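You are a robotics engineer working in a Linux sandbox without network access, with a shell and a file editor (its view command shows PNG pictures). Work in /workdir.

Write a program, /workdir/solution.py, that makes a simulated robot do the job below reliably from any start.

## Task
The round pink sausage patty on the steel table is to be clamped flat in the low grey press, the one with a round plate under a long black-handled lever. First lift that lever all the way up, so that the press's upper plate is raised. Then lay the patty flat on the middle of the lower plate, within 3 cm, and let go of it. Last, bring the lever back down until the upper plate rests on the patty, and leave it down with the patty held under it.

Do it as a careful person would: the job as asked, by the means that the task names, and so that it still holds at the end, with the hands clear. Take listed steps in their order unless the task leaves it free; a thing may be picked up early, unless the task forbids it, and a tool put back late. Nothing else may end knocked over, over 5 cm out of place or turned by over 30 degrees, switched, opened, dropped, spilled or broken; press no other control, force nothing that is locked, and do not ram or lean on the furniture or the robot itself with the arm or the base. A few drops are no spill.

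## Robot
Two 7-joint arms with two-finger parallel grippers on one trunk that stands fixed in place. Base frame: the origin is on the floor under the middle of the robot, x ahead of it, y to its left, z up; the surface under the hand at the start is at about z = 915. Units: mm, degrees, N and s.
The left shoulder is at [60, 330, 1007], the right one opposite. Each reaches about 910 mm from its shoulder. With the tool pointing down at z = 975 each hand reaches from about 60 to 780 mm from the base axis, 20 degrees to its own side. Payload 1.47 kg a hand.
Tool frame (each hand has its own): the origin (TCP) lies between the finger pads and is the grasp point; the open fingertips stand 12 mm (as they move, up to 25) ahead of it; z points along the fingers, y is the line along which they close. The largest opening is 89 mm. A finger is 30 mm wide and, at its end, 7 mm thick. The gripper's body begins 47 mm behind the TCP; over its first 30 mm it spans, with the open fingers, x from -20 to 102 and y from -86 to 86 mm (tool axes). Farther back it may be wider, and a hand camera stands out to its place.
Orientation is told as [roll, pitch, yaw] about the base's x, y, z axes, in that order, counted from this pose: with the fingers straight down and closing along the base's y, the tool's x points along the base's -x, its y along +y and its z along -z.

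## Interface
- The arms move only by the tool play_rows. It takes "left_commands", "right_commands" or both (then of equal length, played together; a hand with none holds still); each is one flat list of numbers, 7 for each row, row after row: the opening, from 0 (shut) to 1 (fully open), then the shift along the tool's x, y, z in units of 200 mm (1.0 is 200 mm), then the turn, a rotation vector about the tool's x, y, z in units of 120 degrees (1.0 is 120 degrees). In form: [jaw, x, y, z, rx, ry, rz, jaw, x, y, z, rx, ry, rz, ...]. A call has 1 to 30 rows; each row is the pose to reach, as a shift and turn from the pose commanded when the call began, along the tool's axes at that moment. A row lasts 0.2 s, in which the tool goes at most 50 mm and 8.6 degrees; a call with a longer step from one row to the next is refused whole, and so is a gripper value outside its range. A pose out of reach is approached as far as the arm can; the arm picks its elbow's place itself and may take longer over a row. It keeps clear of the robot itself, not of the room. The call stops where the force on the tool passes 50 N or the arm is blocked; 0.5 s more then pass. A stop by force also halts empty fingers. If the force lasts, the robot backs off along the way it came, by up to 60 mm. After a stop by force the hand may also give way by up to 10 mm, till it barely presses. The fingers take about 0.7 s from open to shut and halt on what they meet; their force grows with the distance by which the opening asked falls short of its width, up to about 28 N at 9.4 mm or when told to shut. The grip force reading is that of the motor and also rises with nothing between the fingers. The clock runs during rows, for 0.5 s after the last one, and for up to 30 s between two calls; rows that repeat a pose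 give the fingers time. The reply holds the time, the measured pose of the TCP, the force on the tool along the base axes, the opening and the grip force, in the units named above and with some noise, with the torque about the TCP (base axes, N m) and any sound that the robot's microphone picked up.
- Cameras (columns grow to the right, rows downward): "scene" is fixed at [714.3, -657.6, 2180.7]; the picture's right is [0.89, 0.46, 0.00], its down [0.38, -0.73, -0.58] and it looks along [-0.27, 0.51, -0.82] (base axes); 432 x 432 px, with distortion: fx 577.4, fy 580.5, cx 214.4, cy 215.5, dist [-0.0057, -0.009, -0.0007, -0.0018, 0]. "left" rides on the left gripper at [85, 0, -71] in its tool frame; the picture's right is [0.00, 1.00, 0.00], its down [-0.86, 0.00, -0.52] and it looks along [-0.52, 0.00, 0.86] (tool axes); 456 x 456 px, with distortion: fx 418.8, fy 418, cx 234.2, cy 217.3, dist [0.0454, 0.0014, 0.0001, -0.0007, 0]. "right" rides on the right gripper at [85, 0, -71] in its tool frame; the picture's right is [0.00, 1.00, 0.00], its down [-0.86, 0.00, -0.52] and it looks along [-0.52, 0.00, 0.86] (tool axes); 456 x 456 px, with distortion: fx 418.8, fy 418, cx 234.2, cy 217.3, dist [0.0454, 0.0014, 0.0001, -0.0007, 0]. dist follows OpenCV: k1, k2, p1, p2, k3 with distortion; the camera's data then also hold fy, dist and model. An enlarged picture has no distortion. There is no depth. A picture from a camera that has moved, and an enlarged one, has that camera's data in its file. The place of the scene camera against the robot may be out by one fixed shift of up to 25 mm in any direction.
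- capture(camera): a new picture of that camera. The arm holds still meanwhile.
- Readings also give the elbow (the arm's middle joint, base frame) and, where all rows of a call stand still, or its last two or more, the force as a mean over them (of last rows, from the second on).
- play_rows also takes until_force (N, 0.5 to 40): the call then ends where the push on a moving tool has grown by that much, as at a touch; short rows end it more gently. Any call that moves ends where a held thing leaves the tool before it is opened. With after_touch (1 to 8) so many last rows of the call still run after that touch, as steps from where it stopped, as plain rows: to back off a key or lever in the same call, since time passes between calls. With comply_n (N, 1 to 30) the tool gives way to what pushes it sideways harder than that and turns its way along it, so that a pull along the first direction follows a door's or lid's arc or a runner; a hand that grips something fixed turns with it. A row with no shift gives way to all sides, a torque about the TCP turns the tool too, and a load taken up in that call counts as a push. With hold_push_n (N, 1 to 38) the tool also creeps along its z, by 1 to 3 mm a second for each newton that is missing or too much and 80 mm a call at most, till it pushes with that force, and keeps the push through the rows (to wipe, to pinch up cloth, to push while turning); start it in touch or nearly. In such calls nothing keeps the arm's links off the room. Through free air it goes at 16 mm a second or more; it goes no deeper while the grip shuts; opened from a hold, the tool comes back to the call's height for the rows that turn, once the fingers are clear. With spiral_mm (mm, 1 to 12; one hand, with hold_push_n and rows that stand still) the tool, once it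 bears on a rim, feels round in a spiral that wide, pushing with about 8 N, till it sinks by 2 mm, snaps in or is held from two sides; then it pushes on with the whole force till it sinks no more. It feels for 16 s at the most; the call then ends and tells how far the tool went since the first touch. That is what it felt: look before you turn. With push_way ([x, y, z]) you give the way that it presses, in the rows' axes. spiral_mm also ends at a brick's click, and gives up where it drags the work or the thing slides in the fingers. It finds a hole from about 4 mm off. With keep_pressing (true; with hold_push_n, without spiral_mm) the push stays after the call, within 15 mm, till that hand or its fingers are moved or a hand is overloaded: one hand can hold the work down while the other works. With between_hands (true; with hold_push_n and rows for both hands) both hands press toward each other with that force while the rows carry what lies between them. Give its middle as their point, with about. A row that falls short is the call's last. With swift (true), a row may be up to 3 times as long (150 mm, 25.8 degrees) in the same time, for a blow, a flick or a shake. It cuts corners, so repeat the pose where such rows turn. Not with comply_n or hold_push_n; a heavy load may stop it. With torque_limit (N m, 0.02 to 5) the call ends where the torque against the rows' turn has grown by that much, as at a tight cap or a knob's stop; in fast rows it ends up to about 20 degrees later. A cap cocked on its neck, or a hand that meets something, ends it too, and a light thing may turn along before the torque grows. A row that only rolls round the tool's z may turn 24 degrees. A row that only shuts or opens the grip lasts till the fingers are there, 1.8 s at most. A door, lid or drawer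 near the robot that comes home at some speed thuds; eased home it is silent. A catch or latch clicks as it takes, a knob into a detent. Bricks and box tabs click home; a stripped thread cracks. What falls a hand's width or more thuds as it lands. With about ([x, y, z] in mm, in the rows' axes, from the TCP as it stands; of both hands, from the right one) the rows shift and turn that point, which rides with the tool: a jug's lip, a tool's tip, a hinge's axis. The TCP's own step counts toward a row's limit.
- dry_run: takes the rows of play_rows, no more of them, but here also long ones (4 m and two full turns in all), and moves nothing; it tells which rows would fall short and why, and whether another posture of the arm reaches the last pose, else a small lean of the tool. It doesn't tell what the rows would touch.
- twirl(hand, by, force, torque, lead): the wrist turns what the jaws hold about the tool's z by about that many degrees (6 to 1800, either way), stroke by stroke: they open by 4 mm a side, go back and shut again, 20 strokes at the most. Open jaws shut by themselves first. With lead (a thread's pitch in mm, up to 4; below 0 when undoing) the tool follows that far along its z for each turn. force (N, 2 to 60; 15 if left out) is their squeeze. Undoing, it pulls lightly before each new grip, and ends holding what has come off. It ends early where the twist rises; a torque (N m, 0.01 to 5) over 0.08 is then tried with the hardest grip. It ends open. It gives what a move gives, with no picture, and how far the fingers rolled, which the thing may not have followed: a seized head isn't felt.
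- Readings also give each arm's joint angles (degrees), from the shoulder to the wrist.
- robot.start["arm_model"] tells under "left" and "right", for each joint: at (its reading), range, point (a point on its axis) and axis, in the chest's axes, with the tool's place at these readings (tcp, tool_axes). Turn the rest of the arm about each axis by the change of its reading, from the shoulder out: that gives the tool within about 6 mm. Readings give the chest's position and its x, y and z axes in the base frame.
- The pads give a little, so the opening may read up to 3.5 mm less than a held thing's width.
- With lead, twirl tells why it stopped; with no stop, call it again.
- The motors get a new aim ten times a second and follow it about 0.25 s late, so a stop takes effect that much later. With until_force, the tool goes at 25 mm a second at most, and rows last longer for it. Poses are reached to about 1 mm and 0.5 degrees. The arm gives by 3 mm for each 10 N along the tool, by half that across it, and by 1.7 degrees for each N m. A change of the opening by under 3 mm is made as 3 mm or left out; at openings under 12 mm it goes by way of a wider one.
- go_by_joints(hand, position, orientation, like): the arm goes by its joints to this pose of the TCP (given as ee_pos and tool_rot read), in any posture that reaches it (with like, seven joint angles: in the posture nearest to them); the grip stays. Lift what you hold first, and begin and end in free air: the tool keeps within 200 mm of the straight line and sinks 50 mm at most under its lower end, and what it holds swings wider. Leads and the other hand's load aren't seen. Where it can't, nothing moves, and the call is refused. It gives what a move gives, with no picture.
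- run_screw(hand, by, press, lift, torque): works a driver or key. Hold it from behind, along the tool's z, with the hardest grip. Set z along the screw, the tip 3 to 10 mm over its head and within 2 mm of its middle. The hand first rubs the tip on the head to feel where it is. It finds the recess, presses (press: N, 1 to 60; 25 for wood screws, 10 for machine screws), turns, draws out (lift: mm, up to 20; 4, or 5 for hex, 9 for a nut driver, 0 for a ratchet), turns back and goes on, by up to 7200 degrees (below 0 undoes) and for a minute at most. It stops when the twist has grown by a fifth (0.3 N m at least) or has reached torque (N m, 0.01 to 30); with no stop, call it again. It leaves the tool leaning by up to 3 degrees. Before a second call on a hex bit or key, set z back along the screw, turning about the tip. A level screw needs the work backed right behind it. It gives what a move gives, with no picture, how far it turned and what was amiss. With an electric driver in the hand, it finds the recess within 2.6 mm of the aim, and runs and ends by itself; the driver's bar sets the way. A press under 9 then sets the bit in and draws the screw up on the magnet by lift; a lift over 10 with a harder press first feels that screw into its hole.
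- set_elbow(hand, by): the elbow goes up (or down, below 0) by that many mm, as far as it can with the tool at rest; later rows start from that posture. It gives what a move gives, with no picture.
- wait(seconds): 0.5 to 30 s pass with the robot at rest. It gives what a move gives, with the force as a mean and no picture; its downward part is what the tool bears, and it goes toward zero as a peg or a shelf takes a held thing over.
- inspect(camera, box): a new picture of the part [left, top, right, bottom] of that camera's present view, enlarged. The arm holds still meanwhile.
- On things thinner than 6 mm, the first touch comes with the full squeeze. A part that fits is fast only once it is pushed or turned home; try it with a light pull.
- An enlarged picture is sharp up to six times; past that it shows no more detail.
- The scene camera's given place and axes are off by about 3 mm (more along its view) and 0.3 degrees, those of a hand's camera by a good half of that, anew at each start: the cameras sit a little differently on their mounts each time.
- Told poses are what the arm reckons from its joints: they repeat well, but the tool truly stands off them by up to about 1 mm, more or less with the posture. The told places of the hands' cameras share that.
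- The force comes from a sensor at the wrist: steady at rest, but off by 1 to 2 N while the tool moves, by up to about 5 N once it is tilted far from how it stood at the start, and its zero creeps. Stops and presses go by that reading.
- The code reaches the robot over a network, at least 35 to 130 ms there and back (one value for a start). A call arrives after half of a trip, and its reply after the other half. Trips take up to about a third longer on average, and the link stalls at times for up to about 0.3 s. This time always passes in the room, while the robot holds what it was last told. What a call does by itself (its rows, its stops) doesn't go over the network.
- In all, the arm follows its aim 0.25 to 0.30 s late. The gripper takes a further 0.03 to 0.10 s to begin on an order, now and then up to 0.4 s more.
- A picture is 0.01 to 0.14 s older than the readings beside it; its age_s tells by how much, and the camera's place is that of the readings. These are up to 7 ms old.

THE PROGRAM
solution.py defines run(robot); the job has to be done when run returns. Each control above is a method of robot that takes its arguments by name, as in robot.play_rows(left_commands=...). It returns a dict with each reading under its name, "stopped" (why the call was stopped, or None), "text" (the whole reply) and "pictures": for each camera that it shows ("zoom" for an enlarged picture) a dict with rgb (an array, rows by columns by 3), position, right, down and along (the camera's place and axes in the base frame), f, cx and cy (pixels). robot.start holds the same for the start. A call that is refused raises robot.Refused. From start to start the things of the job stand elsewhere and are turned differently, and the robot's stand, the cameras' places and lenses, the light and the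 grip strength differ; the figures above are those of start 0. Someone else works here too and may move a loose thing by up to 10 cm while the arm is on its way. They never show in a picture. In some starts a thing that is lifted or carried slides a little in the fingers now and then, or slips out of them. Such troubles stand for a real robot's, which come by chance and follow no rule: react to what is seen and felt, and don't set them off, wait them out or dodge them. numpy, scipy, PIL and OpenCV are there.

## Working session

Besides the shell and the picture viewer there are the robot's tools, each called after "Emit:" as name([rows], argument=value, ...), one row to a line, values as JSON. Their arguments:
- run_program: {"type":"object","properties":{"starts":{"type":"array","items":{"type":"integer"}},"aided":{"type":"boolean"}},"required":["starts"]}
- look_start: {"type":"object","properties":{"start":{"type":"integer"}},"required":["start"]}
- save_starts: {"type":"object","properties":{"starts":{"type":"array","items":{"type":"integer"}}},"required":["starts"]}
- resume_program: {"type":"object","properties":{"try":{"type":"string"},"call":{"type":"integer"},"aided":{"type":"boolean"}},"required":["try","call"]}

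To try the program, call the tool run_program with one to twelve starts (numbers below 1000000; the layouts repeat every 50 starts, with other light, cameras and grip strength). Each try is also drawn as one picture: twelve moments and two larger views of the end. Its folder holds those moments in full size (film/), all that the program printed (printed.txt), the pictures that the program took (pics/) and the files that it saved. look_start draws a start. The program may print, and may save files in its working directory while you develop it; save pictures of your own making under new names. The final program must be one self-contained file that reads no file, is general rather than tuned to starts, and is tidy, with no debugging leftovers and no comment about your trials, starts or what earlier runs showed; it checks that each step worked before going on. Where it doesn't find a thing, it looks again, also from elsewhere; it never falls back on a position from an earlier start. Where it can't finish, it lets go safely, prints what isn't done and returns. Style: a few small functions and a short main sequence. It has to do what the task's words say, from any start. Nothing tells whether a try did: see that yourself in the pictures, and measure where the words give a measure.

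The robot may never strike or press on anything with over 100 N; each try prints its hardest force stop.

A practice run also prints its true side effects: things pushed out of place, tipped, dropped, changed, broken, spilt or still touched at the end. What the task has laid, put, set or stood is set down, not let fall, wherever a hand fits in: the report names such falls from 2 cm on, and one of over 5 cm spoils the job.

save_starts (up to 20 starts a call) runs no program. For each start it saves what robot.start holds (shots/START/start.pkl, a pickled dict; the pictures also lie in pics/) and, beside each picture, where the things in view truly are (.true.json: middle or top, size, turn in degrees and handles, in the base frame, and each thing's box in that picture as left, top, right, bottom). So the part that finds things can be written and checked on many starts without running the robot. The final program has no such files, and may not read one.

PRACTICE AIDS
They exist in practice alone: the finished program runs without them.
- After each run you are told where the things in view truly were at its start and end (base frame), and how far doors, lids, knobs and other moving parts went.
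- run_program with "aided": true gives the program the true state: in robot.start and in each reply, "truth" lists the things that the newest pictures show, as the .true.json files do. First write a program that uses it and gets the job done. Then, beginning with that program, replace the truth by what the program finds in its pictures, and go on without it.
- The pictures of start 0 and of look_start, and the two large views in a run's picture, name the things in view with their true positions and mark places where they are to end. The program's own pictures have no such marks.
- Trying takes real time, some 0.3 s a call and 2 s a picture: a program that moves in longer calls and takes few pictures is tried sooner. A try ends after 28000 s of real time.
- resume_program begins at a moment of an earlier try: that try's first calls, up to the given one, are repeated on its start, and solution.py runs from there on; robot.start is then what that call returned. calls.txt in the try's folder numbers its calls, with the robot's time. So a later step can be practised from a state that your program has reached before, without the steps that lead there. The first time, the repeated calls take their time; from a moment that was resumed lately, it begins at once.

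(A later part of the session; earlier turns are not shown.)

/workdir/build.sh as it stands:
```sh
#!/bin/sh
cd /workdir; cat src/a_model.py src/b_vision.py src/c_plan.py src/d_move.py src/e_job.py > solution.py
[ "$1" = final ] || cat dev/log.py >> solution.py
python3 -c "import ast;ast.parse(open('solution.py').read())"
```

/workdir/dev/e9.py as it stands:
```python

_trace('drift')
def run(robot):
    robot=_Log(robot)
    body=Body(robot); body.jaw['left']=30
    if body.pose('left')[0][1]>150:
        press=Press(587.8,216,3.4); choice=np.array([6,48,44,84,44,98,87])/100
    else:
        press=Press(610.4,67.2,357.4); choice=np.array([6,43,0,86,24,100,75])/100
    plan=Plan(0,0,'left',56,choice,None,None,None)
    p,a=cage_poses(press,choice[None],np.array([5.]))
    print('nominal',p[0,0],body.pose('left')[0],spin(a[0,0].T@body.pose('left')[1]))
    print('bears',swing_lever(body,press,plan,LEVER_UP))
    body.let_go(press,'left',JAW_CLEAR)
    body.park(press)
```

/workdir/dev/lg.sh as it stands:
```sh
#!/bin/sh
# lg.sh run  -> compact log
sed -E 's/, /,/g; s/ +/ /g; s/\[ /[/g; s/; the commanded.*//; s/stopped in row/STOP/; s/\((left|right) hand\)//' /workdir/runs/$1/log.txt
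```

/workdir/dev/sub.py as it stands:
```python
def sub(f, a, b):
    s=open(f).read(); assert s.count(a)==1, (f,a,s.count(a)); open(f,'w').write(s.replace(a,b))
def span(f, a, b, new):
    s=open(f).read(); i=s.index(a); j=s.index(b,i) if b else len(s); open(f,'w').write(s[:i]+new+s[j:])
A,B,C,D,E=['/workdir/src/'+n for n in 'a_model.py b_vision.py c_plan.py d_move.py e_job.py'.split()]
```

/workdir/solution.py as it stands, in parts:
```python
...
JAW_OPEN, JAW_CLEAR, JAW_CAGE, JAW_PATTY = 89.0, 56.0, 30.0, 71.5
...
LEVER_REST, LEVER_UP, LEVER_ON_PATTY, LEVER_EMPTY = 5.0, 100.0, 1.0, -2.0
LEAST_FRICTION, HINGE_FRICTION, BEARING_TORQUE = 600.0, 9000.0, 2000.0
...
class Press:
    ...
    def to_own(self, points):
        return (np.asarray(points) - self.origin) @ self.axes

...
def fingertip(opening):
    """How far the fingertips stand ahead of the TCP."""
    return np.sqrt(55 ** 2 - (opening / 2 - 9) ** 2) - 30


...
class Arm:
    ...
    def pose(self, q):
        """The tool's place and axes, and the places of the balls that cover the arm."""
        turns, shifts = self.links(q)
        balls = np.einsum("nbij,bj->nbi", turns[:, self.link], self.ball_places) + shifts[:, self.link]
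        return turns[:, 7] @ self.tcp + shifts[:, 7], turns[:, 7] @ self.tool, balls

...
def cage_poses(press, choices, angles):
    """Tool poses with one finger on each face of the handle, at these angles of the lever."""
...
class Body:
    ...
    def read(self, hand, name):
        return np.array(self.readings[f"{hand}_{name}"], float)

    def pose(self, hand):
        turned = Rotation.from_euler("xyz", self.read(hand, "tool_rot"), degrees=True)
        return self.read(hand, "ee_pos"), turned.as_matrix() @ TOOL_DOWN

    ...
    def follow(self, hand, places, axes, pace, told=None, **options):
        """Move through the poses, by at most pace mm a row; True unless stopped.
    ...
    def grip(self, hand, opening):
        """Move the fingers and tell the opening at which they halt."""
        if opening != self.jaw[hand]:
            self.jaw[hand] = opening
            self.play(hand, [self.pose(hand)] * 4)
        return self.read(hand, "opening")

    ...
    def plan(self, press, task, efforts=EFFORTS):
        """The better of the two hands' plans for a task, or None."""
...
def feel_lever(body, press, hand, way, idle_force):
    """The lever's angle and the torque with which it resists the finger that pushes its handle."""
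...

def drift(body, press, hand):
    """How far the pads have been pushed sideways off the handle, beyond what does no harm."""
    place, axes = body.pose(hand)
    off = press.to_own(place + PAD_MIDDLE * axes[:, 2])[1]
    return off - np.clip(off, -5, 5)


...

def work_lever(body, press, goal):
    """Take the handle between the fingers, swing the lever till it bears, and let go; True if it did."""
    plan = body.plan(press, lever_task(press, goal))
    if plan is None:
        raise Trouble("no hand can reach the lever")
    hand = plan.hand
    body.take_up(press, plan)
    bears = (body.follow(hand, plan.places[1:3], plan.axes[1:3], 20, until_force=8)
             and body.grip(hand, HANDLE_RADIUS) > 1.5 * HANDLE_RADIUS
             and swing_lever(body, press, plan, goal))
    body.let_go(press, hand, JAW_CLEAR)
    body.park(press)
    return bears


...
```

```bash
cd /workdir; for r in 023_start123 024_start107; do dev/lg.sh $r | sed -E 's/([0-9]\.[0-9])[0-9]+/\1/g; s/ \[0.0s\]//; s/ q \[.*\] / /' | tr '\n' ' ' | sed 's/#/\n#/g' | cut -c1-190; echo; done
```

```text
nominal [871.7 236.9 1001.9] [871.5 237.9 1001.1] [0.3 0.2 0.2] >> drift 0.0 
#1 play n6 63.7 l [865.3,245.7,1013.9] [78.3,37.0,-138.8] F [13.2,5.6,-24.4] op 34.9 12.9  >> feel_lever (5.6,7768.6) >> drift 3.9 
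#2 play n6 66.2 l [849.7,247.5,1065.6] [83.0,43.6,-138.8] F [10.3,10.9,-24.7] op 35.2 14.3  >> feel_lever (16.2,7947.5) >> drift 6.5 
#3 play n6 68.8 l [830.1,246.4,1109.5] [86.5,51.0,-138.7] F [17.9,17.5,-20.2] op 35.8 16.5  >> feel_lever (25.7,7930.2) >> drift 6.4 
#4 play n6 72.4 l [802.2,244.9,1150.4] [90.9,58.0,-137.3] F [18.8,23.0,-15.0] op 35.8 16.9  >> feel_lever (35.5,7170.6) >> drift 6.4 
#5 play n6 74.9 l [769.4,242.9,1184.1] [95.5,65.7,-135.3] F [22.6,26.7,-11.9] op 36.8 18.6  >> feel_lever (44.8,7633.9) >> drift 6.2 
#6 play n6 77.4 l [731.1,241.0,1212.8] [102.3,73.1,-130.9] F [24.0,28.0,-7.6] op 37.1 19.1  >> feel_lever (54.2,7566.6) >> drift 6.4 
#7 play n6 79.9 l [689.0,238.8,1234.7] [117.4,80.2,-117.6] F [24.0,30.0,-3.3] op 37.1 19.3  >> feel_lever (63.5,7351.8) >> drift 6.6 
#8 play n6 82.5 l [643.7,237.0,1249.3] [165.5,85.0,-70.8] F [22.5,33.1,-0.1] op 37.1 19.8  >> feel_lever (72.8,6982.7) >> drift 7.4 
#9 play n6 85.0 l [598.2,235.2,1256.1] [-126.7,81.7,-3.3] F [22.0,35.6,3.9] op 37.8 20.6  >> feel_lever (81.5,6952.9) >> drift 8.3 
#10 play n6 87.5 l [550.7,233.0,1255.5] [-109.6,74.0,14.2] F [20.3,39.7,9.1] op 38.1 21.8  >> feel_lever (90.6,6828.3) >> drift 8.9 
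#11 play n3 89.5 l [518.7,231.6,1251.2] [-105.1,68.5,19.1] F [18.9,42.7,11.5] op 38.4 22.9  >> feel_lever (96.8,6804.4) >> drift 9.4 
#12 play n3 90.8 l [515.6,231.3,1250.4] [-104.7,68.0,19.7] F [18.6,43.2,12.2] op 38.4 23.5  >> feel_lever (97.4,6786.3) >> drift 9.3 
#13 play n3 92.1 l [512.4,231.1,1249.9] [-104.2,67.6,20.2] F [18.3,43.4,13.4] op 38.7 23.7  >> feel_lever (98.0,6806.6) >> drift 9.3 
#14 play n3 93.4 l [509.8,230.9,1249.0] [-104.7,67.0,19.8] F [17.6,43.8,13.6] op 38.4 23.8  >> feel_lever (98.6,6643.8) >> drift 9.3 
#15 play n3 94.7 l [506.2,230.8,1248.4] [-103.7,66.2,21.2] F [18.0,43.8,13.9] op 38.4 23.7  >> feel_lever (99.2,6812.2) >> drift 9.4 
#16 play n3 96.0 l [503.4,230.6,1247.6] [-103.5,65.8,21.4] F [17.7,44.4,13.6] op 38.7 23.7  >> feel_lever (99.8,6737.8) >> drift 9.4 
#17 play n3 97.0 l [502.1,228.6,1247.8] [-104.8,66.2,20.9] F [-0.1,-0.2,-0.8] op 48.3 1.1 STOP 2 : the force on the tool passed its limit at 50 N (the readings are from after the  >> feel_le
#18 play n5 99.6 l [524.7,202.8,1248.2] [-96.1,68.7,21.9] F [7.4,6.7,4.6] op 32.3 5.4  >> feel_lever (99.8,2455.4) >> drift -9.9 
#19 play n3 101.1 l [523.4,205.2,1247.4] [-93.5,68.3,23.9] F [13.6,-0.8,6.1] op 32.3 5.8  >> feel_lever (99.9,4191.4) >> drift -7.4 
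#20 play n3 102.5 l [519.8,213.3,1246.0] [-93.3,67.9,24.5] F [13.1,-0.2,4.8] op 32.3 5.5  >> feel_lever (99.9,3952.9) >> drift 0.0 
#21 play n3 104.3 l [518.6,213.3,1245.5] [-93.1,67.6,24.9] F [22.0,0.4,7.1] op 32.6 9.5  >> feel_lever (100.1,6638.9) >> drift 0.0 
#22 play n3 105.7 l [516.6,213.1,1245.0] [-93.7,66.7,24.3] F [22.0,0.4,8.0] op 33.3 10.2  >> feel_lever (100.4,6706.3) >> drift 0.0 
#23 play n3 107.0 l [516.1,212.8,1244.6] [-92.8,66.5,25.3] F [31.7,0.6,10.9] op 34.6 13.9  >> feel_lever (100.4,9649.1) 
#24 play n3 108.2 l [518.4,217.2,1245.6] [-94.1,68.1,23.6] F [-0.1,0.0,0.3] op 29.4 0.1  bears True 
#25 play n3 110.0 l [518.6,217.3,1245.6] [-94.2,68.1,23.5] F [-0.1,0.0,0.3] op 55.7 0.0  
#26 play n6 114.1 l [479.5,293.0,1243.9] [-94.3,68.0,23.5] F [0.1,0.1,0.1] op 55.7 0.1  
#27 go_b dq3 116.6 l [500.1,362.9,1155.9] [108.3,71.8,-137.7] F [-0.2,0.1,0.2] op 55.7 0.1  
#28 go_b dq2 118.1 l [454.4,351.2,1160.1] [98.0,60.2,-163.2] F [0.0,0.1,-0.1] op 55.7 0.1  
#29 go_b dq0 120.3 l [378.1,358.6,1219.4] [51.8,64.8,147.8] F [0.3,0.1,0.1] op 55.7 0.0  
#30 go_b dq1 121.7 l [348.8,322.2,1282.0] [30.8,47.4,128.1] F [-0.2,0.2,0.2] op 55.7 0.1  
#31 go_b dq2 123.0 l [315.9,276.8,1327.9] [19.5,29.0,125.0] F [0.3,-0.7,0.3] op 55.7 0.0  
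#32 go_b dq1 124.4 l [199.6,295.1,1348.5] [9.5,15.7,148.3] F [0.1,-0.1,-0.2] op 55.7 0.0  
#33 go_b dq0 125.8 l [80.7,330.1,1355.4] [0.2,20.3,-180.0] F [0.0,-0.4,0.0] op 55.7 0.0  

nominal [864.7 59.6 992.1] [863.8 59.1 992.2] [-0.3 0.3 0.1] >> drift 0.0 
#1 play n3 80.7 l [861.7,69.6,1017.7] [79.4,37.5,-145.4] F [5.8,4.1,-18.0] op 33.5 9.6  >> feel_lever (8.5,4999.5) >> drift 4.5 
#2 play n4 82.9 l [851.1,71.3,1058.9] [81.5,43.7,-149.0] F [11.7,8.4,-15.4] op 33.8 10.3  >> feel_lever (17.7,4959.3) >> drift 5.4 
#3 play n4 85.2 l [834.3,73.0,1097.6] [82.7,50.4,-153.2] F [16.0,12.1,-12.9] op 34.9 12.5  >> feel_lever (26.7,5139.0) >> drift 6.0 
#4 play n4 87.5 l [811.8,74.7,1132.6] [81.7,57.3,-157.9] F [18.0,17.3,-10.0] op 35.3 13.6  >> feel_lever (35.6,5108.5) >> drift 6.5 
#5 play n4 89.8 l [782.2,77.4,1165.7] [77.6,64.5,-165.6] F [19.2,21.5,-4.8] op 35.6 14.2  >> feel_lever (45.0,4677.4) >> drift 7.7 
#6 play n3 92.0 l [749.3,80.9,1192.0] [67.2,71.6,-178.5] F [18.6,24.0,-1.8] op 35.6 14.3  >> feel_lever (53.8,4416.5) >> drift 9.6 
#7 play n3 94.3 l [712.2,84.4,1213.7] [43.6,77.3,156.2] F [19.8,27.2,2.5] op 36.0 16.0  >> feel_lever (62.7,4530.3) >> drift 11.4 
#8 play n3 97.1 l [672.7,89.3,1230.1] [0.9,78.2,113.6] F [3.0,2.7,-1.5] op 31.3 2.3 STOP 3 : the arm was blocked (hand on something outside) >> feel_lever (71.7,1104.8) >> drift 14.5 
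#9 play n5 100.5 l [647.1,64.1,1225.4] [-12.6,74.3,95.4] F [15.5,13.9,2.4] op 33.8 11.0  >> feel_lever (79.4,4089.0) >> drift -1.8 
#10 play n3 102.7 l [606.0,65.7,1228.3] [-33.4,67.9,75.0] F [14.9,12.7,4.2] op 33.8 10.0  >> feel_lever (88.3,4117.4) >> drift -1.9 
#11 play n3 104.9 l [566.1,68.4,1225.6] [-43.5,59.8,66.3] F [13.8,12.1,5.2] op 33.8 9.5  >> feel_lever (96.8,4016.4) >> drift -0.8 
#12 play n3 106.2 l [562.5,68.2,1225.1] [-44.3,59.0,65.8] F [13.7,11.8,5.7] op 33.8 9.8  >> feel_lever (97.6,4034.3) >> drift -1.1 
#13 play n3 107.4 l [559.9,68.7,1224.8] [-44.3,58.7,65.7] F [12.6,9.8,4.9] op 33.5 8.3  >> feel_lever (98.2,3736.4) >> drift -0.7 
#14 play n3 108.6 l [557.3,68.7,1224.2] [-45.4,58.1,64.7] F [13.4,9.2,6.8] op 33.5 8.7  >> feel_lever (98.7,4062.2) >> drift -0.8 
#15 play n3 109.8 l [554.4,69.2,1223.7] [-45.8,57.3,64.2] F [13.2,8.0,7.3] op 33.5 8.9  >> feel_lever (99.3,4062.7) >> drift -0.4 
#16 play n3 111.1 l [551.5,69.5,1223.2] [-46.1,56.8,64.2] F [13.1,8.5,7.3] op 33.5 8.9  >> feel_lever (100.0,4044.4) >> drift -0.2 
#17 play n3 112.3 l [548.5,69.6,1222.5] [-46.4,56.1,64.2] F [12.4,9.0,5.3] op 33.1 8.6  >> feel_lever (100.7,3745.9) >> drift -0.2 
#18 play n3 113.5 l [547.1,69.4,1222.1] [-47.3,55.7,63.4] F [15.9,8.0,7.9] op 33.8 10.0  >> feel_lever (100.9,4839.0) >> drift -0.5 
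#19 play n3 114.7 l [546.8,69.5,1221.8] [-47.4,54.9,63.4] F [23.3,6.0,10.9] op 35.3 13.7  >> feel_lever (100.8,6973.8) 
#20 play n3 116.4 l [549.8,72.9,1218.8] [-45.2,56.4,63.7] F [-1.3,0.0,-0.3] op 30.2 0.1  bears True 
#21 play n3 117.9 l [549.9,72.9,1218.6] [-45.2,56.4,63.8] F [-1.0,0.1,-0.3] op 56.5 0.1  
#22 play n6 121.9 l [517.9,144.3,1251.4] [-45.2,56.4,63.8] F [-0.6,0.1,-0.3] op 56.5 0.1  
#23 go_b dq18 124.5 l [489.3,169.1,1270.5] [-11.6,57.0,106.6] F [-0.8,0.3,-0.2] op 56.5 0.1  
#24 go_b dq6 126.5 l [456.0,241.5,1272.7] [5.0,44.9,136.2] F [-0.4,0.4,-0.4] op 56.5 0.0  
#25 go_b dq0 128.1 l [280.8,289.9,1351.5] [9.2,42.6,152.0] F [-0.3,0.1,-0.3] op 56.5 0.1  
#26 go_b dq0 129.6 l [174.9,266.9,1338.9] [6.8,21.8,162.0] F [-0.3,0.3,-0.1] op 56.5 0.2  
#27 go_b dq0 131.0 l [80.1,330.2,1355.3] [0.1,20.1,-179.7] F [-0.3,0.5,-0.1] op 56.5 0.0  
```

```bash
cd /workdir/dev && python3 - <<'E'
from sub import *
span(E,'def drift','def work_lever','''def seat_depth(body, press, hand):
    """How far the fingertips reach past the middle of the handle."""
    place, axes = body.pose(hand)
    across, _, ahead = press.axes[:, 1] @ axes
    return press.to_own(place)[1] * np.sign(ahead) + fingertip(JAW_CAGE) * abs(ahead) + 15 * abs(across)


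def turn_hand(body, press, plan, told, start, end):
    """Move the hand along the handle's arc between two angles; gives the pose told last, or None if stopped."""
    places, axes = cage_poses(press, plan.choice[None], np.linspace(start, end, 4)[1:])
    moved = body.follow(plan.hand, places, axes, 14, told, until_force=40)
    return (places[0, -1], axes[0, -1]) if moved else None


def swing_lever(body, press, plan, goal):
    """With a finger on each face of the handle, swing the lever and ease off; True if it bore at the goal.

    Where the handle works its way toward the fingertips, easing off on the way seats it anew."""
    body.grip(plan.hand, JAW_CAGE)
    way, idle_force = 1 if goal == LEVER_UP else -1, body.read(plan.hand, "force")
    aim, told, stops = press.angle, None, 0
    for _ in range(70):
        step = np.clip(way * (goal - press.angle) - 3, 0.6, 9)
        told = turn_hand(body, press, plan, told, aim, aim + way * step)
        angle, torque = feel_lever(body, press, plan.hand, way, idle_force)
        swinging = told and way * (angle - press.angle) > 5
        if swinging:
            if torque < LEAST_FRICTION:
                return False
            press.friction = torque
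        press.angle, left, excess = angle, way * (goal - angle), torque - press.friction
        aim, stops = (aim + way * step, stops) if told else (angle, stops + 1)
        if excess > BEARING_TORQUE * (1 if left < 1.5 else 3) or left < -5 or stops > 3:
            break
        if swinging and seat_depth(body, press, plan.hand) < 9:
            aim, told = angle, turn_hand(body, press, plan, told, aim, angle)
    turn_hand(body, press, plan, told, aim, press.angle)
    return excess > BEARING_TORQUE and left < 1.5


''')
E
sed -i "s/_trace('drift')/_trace('seat_depth')/" e9.py; cd .. && ./build.sh && cat dev/e9.py >> solution.py
cat > dev/sw.sh <<'E'
#!/bin/sh
/workdir/dev/lg.sh $1 | sed -E 's/([0-9]\.[0-9])[0-9]+/\1/g; s/ \[0.0s\]//; s/ q \[[^]]*\] / /' | tr '\n' ' ' | sed 's/#/\n#/g' | cut -c1-190; echo
E
chmod +x dev/sw.sh
```

```text
(no output)
```

Emit:
resume_program(try="020_start123", call=29)

```text
start 123: the program ran to its end; ended at 125 s after 31 calls; force stops 0; side effects: none; picture: runs/025_start123/film.png
truly, at the start (base frame, mm): tortilla press lever middle [750.0, 225.0, 978.0], turned to 95.0 degrees (shut 0.0, open 102.0); sausage patty middle [507.0, -190.0, 921.0], turned 40.0 degrees; tortilla press plate top [667.0, 219.0, 930.0], turned 94.0 degrees; citrus press lever middle [584.0, -207.0, 1294.0], turned to -0.0 degrees (shut 0.0, open 110.0); blender plug middle [298.0, -506.0, 990.0], turned 94.0 degrees; blender jug middle [496.0, -548.0, 1168.0], turned 94.0 degrees; blender lid middle [497.0, -573.0, 1277.0], turned 94.0 degrees; blender cord middle [354.0, -532.0, 928.0]; blender middle [497.0, -573.0, 990.0], turned 94.0 degrees; blender speed dial middle [590.0, -567.0, 1000.0], turned to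 0.0 degrees (shut 0.0, open 120.0); dough ball middle [360.0, -1.0, 939.0], turned 94.0 degrees; dough ball middle [350.0, 159.0, 939.0], turned 94.0 degrees
truly, at the end (base frame, mm): tortilla press lever middle [557.0, 212.0, 1124.0], turned to -0.0 degrees (shut 0.0, open 102.0); sausage patty middle [507.0, -190.0, 921.0], turned 40.0 degrees; tortilla press plate top [667.0, 219.0, 930.0], turned 94.0 degrees
truly, parts that move: tortilla press lever turns from 0 (shut) to 102 (open) degrees: 95 at the start, -0 to 95.1 on the way, -0 at the end; citrus press lever turns from 0 (shut) to 110 (open) degrees: -0 at the start, -0 to -0 on the way, -0 at the end; blender speed dial turns from 0 (shut) to 120 (open) degrees: 0 at the start, 0 to 0 on the way, 0 at the end; rolling pin drawer slides from 0 (shut) to 338 (open) mm: 0 at the start, 0 to 0 on the way, 0 at the end; can opener head slides from 0 (shut) to 85 (open) mm: 0 at the start, 0 to 0 on the way, 0 at the end; can opener crank turns from 0 (shut) to 360 (open) degrees: 0 at the start, 0 to 0 on the way, 0 at the end
```

Emit:
resume_program(try="020_start107", call=29)

```text
start 107: the program ran to its end; ended at 141 s after 33 calls; force stops 0; side effects: none; picture: runs/026_start107/film.png
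truly, at the start (base frame, mm): tortilla press lever middle [770.0, 58.0, 978.0], turned to 95.0 degrees (shut 0.0, open 102.0); sausage patty middle [507.0, -333.0, 921.0], turned 130.0 degrees; tortilla press plate top [686.0, 62.0, 930.0], turned 88.0 degrees; citrus press lever middle [558.0, -353.0, 1294.0], turned to -0.0 degrees (shut 0.0, open 110.0); can of tomato soup middle [352.0, 381.0, 971.0], turned 85.0 degrees; can opener head middle [667.0, 403.0, 1147.0], slid to 0.0 (shut 0.0, open 85.0); can opener crank middle [673.0, 457.0, 1274.0], turned to 0.0 degrees (shut 0.0, open 360.0); dough ball middle [358.0, -124.0, 939.0], turned 88.0 degrees; dough ball middle [365.0, 36.0, 939.0], turned 88.0 degrees; blender plug middle [241.0, -620.0, 990.0], turned 88.0 degrees; blender jug middle [434.0, -683.0, 1168.0], turned 88.0 degrees; blender lid middle [432.0, -708.0, 1277.0], turned 88.0 degrees; dough ball middle [361.0, -44.0, 939.0], turned 88.0 degrees; small cookie sheet middle [361.0, -44.0, 927.0], turned 88.0 degrees; blender cord middle [294.0, -651.0, 928.0]
truly, at the end (base frame, mm): tortilla press lever middle [576.0, 67.0, 1124.0], turned to -0.0 degrees (shut 0.0, open 102.0); sausage patty middle [507.0, -333.0, 921.0], turned 130.0 degrees; tortilla press plate top [686.0, 62.0, 930.0], turned 88.0 degrees
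truly, parts that move: tortilla press lever turns from 0 (shut) to 102 (open) degrees: 95 at the start, -0 to 95.1 on the way, -0 at the end; citrus press lever turns from 0 (shut) to 110 (open) degrees: -0 at the start, -0 to -0 on the way, -0 at the end; can opener head slides from 0 (shut) to 85 (open) mm: 0 at the start, 0 to 0 on the way, 0 at the end; can opener crank turns from 0 (shut) to 360 (open) degrees: 0 at the start, 0 to 0 on the way, 0 at the end
```

```bash
cd /workdir; for r in 025_start123 026_start107; do dev/sw.sh $r; done
```

```text
nominal [871.7 236.9 1001.9] [871.5 237.9 1001.1] [0.3 0.2 0.2] 
#1 play n6 63.7 l [865.3,245.7,1013.9] [78.3,37.0,-138.8] F [13.2,5.6,-24.4] op 34.9 12.9  >> feel_lever (5.6,7768.6) 
#2 play n6 66.2 l [847.6,251.2,1064.8] [82.7,43.9,-139.3] F [5.0,11.0,-25.4] op 35.2 13.7  >> feel_lever (15.8,7634.9) >> seat_depth 4.9 
#3 play n3 68.3 l [859.1,236.8,1055.3] [83.0,39.8,-137.9] F [-0.1,0.3,0.3] op 30.4 0.1  
#4 play n6 70.8 l [846.8,241.5,1077.1] [83.9,44.7,-139.6] F [16.6,4.5,-20.8] op 33.6 11.8  >> feel_lever (19.3,7481.6) 
#5 play n6 73.4 l [824.7,242.6,1118.6] [88.2,51.7,-139.7] F [19.3,6.2,-17.8] op 33.6 12.2  >> feel_lever (28.6,7436.9) >> seat_depth 12.4 
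#6 play n6 75.9 l [796.0,242.4,1156.9] [92.0,59.1,-139.2] F [23.6,8.5,-13.5] op 33.9 12.7  >> feel_lever (37.9,7603.7) >> seat_depth 10.7 
#7 play n6 78.4 l [761.6,241.4,1189.9] [96.4,66.4,-137.6] F [24.9,10.1,-9.4] op 33.9 13.7  >> feel_lever (47.3,7493.2) >> seat_depth 9.3 
#8 play n6 81.0 l [722.2,240.3,1216.8] [103.0,74.1,-133.2] F [25.4,11.0,-5.6] op 34.6 13.4  >> feel_lever (56.6,7397.5) >> seat_depth 7.6 
#9 play n3 83.1 l [733.1,229.6,1212.4] [101.8,71.7,-135.7] F [0.0,0.3,0.4] op 30.1 0.1  
#10 play n6 85.6 l [700.2,229.6,1227.2] [107.4,78.2,-131.1] F [25.2,3.8,-4.3] op 33.6 11.5  >> feel_lever (62.7,7168.8) >> seat_depth 16.9 
#11 play n6 88.2 l [655.3,228.3,1243.1] [139.8,85.3,-99.8] F [24.7,4.6,-0.3] op 33.6 10.6  >> feel_lever (72.0,6962.8) >> seat_depth 14.8 
#12 play n6 90.8 l [610.3,226.5,1251.2] [-123.1,83.9,-3.5] F [23.6,6.7,0.8] op 33.6 11.2  >> feel_lever (81.0,6836.8) >> seat_depth 13.1 
#13 play n6 93.3 l [564.3,224.7,1252.3] [-102.1,76.3,17.5] F [22.9,8.0,2.9] op 33.6 11.5  >> feel_lever (89.9,6755.6) >> seat_depth 12.9 
#14 play n3 95.4 l [528.8,223.5,1248.2] [-98.4,70.1,21.8] F [22.0,9.6,6.2] op 33.6 12.1  >> feel_lever (96.8,6708.2) >> seat_depth 12.7 
#15 play n3 96.7 l [525.7,223.6,1247.7] [-96.9,69.5,23.0] F [21.8,9.4,7.1] op 33.6 11.7  >> feel_lever (97.5,6703.8) 
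#16 play n3 98.0 l [522.0,223.2,1247.1] [-97.5,68.9,22.6] F [21.0,10.0,7.0] op 33.6 11.6  >> feel_lever (98.2,6494.6) 
#17 play n3 99.3 l [519.5,223.1,1246.3] [-97.4,68.3,22.5] F [21.8,9.5,6.4] op 33.6 11.8  >> feel_lever (98.7,6677.1) 
#18 play n3 100.7 l [516.5,223.2,1245.9] [-96.2,67.8,24.0] F [21.8,9.5,7.2] op 33.6 11.7  >> feel_lever (99.3,6736.5) 
#19 play n3 102.0 l [513.1,223.0,1244.9] [-96.7,67.5,23.7] F [21.8,8.9,6.8] op 33.6 12.4  >> feel_lever (100.0,6702.4) 
#20 play n3 103.3 l [510.6,222.7,1244.4] [-96.6,66.8,23.7] F [23.1,9.0,7.2] op 33.9 12.6  >> feel_lever (100.4,7106.5) 
#21 play n3 104.6 l [510.2,222.4,1244.0] [-96.4,66.4,24.0] F [30.5,9.2,10.6] op 35.2 15.7  >> feel_lever (100.4,9434.5) 
#22 play n3 106.6 l [518.6,217.0,1246.0] [-95.9,68.5,22.5] F [-0.2,0.1,0.1] op 30.1 0.1  bears True 
#23 play n3 108.1 l [518.5,217.0,1246.0] [-95.9,68.5,22.5] F [0.0,0.1,0.2] op 56.0 0.1  
#24 play n6 112.2 l [478.3,291.8,1243.2] [-96.0,68.5,22.4] F [0.3,0.0,0.2] op 56.0 0.1  
#25 go_b dq1 114.7 l [495.4,349.1,1214.2] [112.6,59.3,-136.1] F [-0.2,0.0,0.0] op 56.0 0.1  
#26 go_b dq0 116.1 l [470.3,356.1,1233.9] [109.7,27.3,-158.4] F [0.6,0.2,-0.4] op 56.0 0.0  
#27 go_b dq1 117.6 l [401.5,371.1,1295.0] [106.0,13.0,-176.9] F [0.4,-0.1,-0.6] op 56.0 0.1  
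#28 go_b dq0 119.0 l [352.1,396.3,1323.1] [63.5,35.1,170.6] F [-0.2,-0.1,0.0] op 56.0 0.1  
#29 go_b dq1 121.2 l [288.0,466.8,1392.9] [8.7,41.8,148.9] F [0.3,-0.1,-0.1] op 56.0 0.1  
#30 go_b dq0 123.3 l [183.6,396.7,1385.1] [9.9,29.0,161.9] F [0.3,-0.4,0.1] op 56.0 0.0  
#31 go_b dq0 124.7 l [80.7,330.1,1355.5] [-0.1,20.3,-179.7] F [0.0,0.1,-0.1] op 56.0 0.1  

nominal [864.7 59.6 992.1] [863.8 59.1 992.2] [-0.3 0.3 0.1] 
#1 play n3 80.8 l [861.7,69.9,1018.9] [79.2,37.7,-145.8] F [6.8,4.4,-18.0] op 33.5 9.8  >> feel_lever (8.7,5062.8) 
#2 play n3 83.0 l [850.6,73.0,1059.3] [81.5,43.7,-149.7] F [9.8,6.1,-16.3] op 33.8 9.6  >> feel_lever (17.7,5026.0) >> seat_depth 8.3 
#3 play n3 85.3 l [853.4,62.2,1046.7] [81.9,40.5,-147.6] F [-0.9,0.2,-0.4] op 30.2 0.1  
#4 play n3 87.6 l [842.9,71.9,1070.6] [81.9,45.8,-152.0] F [10.1,5.1,-16.2] op 32.8 9.3  >> feel_lever (21.1,5006.2) 
#5 play n3 89.8 l [823.2,75.8,1107.7] [82.5,52.8,-156.2] F [13.3,6.7,-13.4] op 33.1 9.6  >> feel_lever (30.1,4926.6) >> seat_depth 6.5 
#6 play n3 92.8 l [830.0,64.3,1098.9] [84.2,49.2,-153.4] F [-1.1,0.6,-0.6] op 29.5 0.1  
#7 play n3 95.0 l [812.5,70.1,1121.2] [81.6,54.9,-159.7] F [13.4,1.9,-11.8] op 32.4 8.3  >> feel_lever (34.7,4643.4) 
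#8 play n3 97.2 l [785.3,74.2,1153.3] [78.9,62.4,-166.3] F [16.9,2.9,-7.2] op 32.8 7.9  >> feel_lever (43.7,4610.9) >> seat_depth 9.0 
#9 play n3 99.5 l [753.0,77.9,1181.1] [68.8,69.9,-178.8] F [17.3,5.3,-3.9] op 32.8 9.0  >> feel_lever (52.9,4440.6) >> seat_depth 5.5 
#10 play n3 101.5 l [760.9,67.9,1174.0] [75.4,67.0,-173.1] F [-0.9,0.1,0.0] op 30.2 0.0  
#11 play n3 104.2 l [733.0,73.9,1190.6] [59.4,72.8,169.5] F [15.8,1.2,-5.6] op 33.1 8.0  >> feel_lever (58.3,4458.1) >> seat_depth 11.0 
#12 play n3 106.5 l [695.6,77.2,1209.0] [28.7,76.9,137.7] F [16.8,2.8,-1.4] op 33.1 8.3  >> feel_lever (67.3,4405.2) >> seat_depth 10.8 
#13 play n3 108.8 l [655.2,80.7,1222.2] [-9.0,75.2,99.5] F [16.4,4.9,2.5] op 33.5 8.9  >> feel_lever (76.4,4252.8) >> seat_depth 10.4 
#14 play n3 111.0 l [613.6,83.9,1228.6] [-32.6,68.7,76.5] F [16.2,6.6,5.6] op 33.5 9.3  >> feel_lever (85.3,4350.9) >> seat_depth 10.0 
#15 play n3 113.3 l [570.9,86.5,1228.3] [-44.3,60.5,66.9] F [14.3,9.1,10.8] op 33.8 9.5  >> feel_lever (94.3,4206.4) >> seat_depth 9.8 
#16 play n3 114.5 l [558.8,87.3,1226.5] [-46.9,57.8,64.8] F [13.7,9.7,12.7] op 33.8 10.3  >> feel_lever (96.9,4221.2) 
#17 play n3 115.7 l [556.4,86.9,1225.4] [-47.1,57.0,64.8] F [12.4,9.8,11.3] op 33.5 10.0  >> feel_lever (97.6,3842.3) 
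#18 play n3 117.0 l [554.1,86.7,1225.0] [-47.5,57.0,64.7] F [13.6,9.6,10.9] op 33.8 10.3  >> feel_lever (98.0,4156.4) 
#19 play n3 118.2 l [551.2,86.9,1224.8] [-47.9,56.4,64.3] F [13.6,9.5,11.4] op 33.8 10.4  >> feel_lever (98.6,4209.7) 
#20 play n3 119.4 l [548.6,87.4,1224.4] [-48.1,55.9,64.4] F [13.4,10.0,11.5] op 33.8 9.9  >> feel_lever (99.2,4174.7) 
#21 play n3 120.6 l [546.0,87.4,1223.3] [-49.1,54.7,63.6] F [13.0,9.9,11.5] op 33.8 10.0  >> feel_lever (99.8,4087.1) 
#22 play n3 121.8 l [542.8,87.5,1222.9] [-49.7,54.7,63.2] F [12.6,9.9,12.4] op 33.8 10.2  >> feel_lever (100.4,4072.2) 
#23 play n3 123.2 l [541.4,87.4,1222.1] [-50.3,53.8,62.9] F [16.7,9.6,15.7] op 34.9 12.9  >> feel_lever (100.7,5308.1) 
#24 play n3 124.5 l [540.9,87.1,1221.9] [-50.5,53.4,63.3] F [24.0,8.2,16.2] op 35.6 15.3  >> feel_lever (100.7,7193.6) 
#25 play n3 125.9 l [553.9,76.6,1219.4] [-45.2,57.0,64.3] F [-1.1,0.3,-0.3] op 30.2 0.1  bears True 
#26 play n3 127.5 l [553.9,76.8,1219.5] [-45.3,57.0,64.3] F [-0.8,0.2,-0.5] op 56.5 0.0  
#27 play n6 131.6 l [521.1,147.8,1252.0] [-45.3,57.0,64.3] F [-0.7,0.3,-0.4] op 56.5 0.0  
#28 go_b dq16 134.3 l [493.1,165.4,1223.8] [-15.0,54.7,96.1] F [-0.6,0.3,-0.3] op 56.5 0.1  
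#29 go_b dq4 135.5 l [450.5,213.4,1180.9] [1.2,38.8,111.1] F [-0.1,0.1,-0.3] op 56.5 0.1  
#30 go_b dq5 137.0 l [327.8,245.6,1294.7] [15.4,40.8,135.9] F [-0.7,-0.1,-0.2] op 56.5 0.2  
#31 go_b dq2 138.4 l [264.6,357.2,1309.6] [42.1,28.0,170.3] F [-0.5,0.0,-0.1] op 56.5 0.1  
#32 go_b dq1 139.6 l [179.7,324.0,1327.5] [18.5,15.6,167.9] F [-0.3,0.2,-0.3] op 56.5 0.1  
#33 go_b dq0 140.8 l [80.8,330.1,1355.7] [-0.2,20.0,179.8] F [0.4,0.3,0.0] op 56.5 0.1  
```

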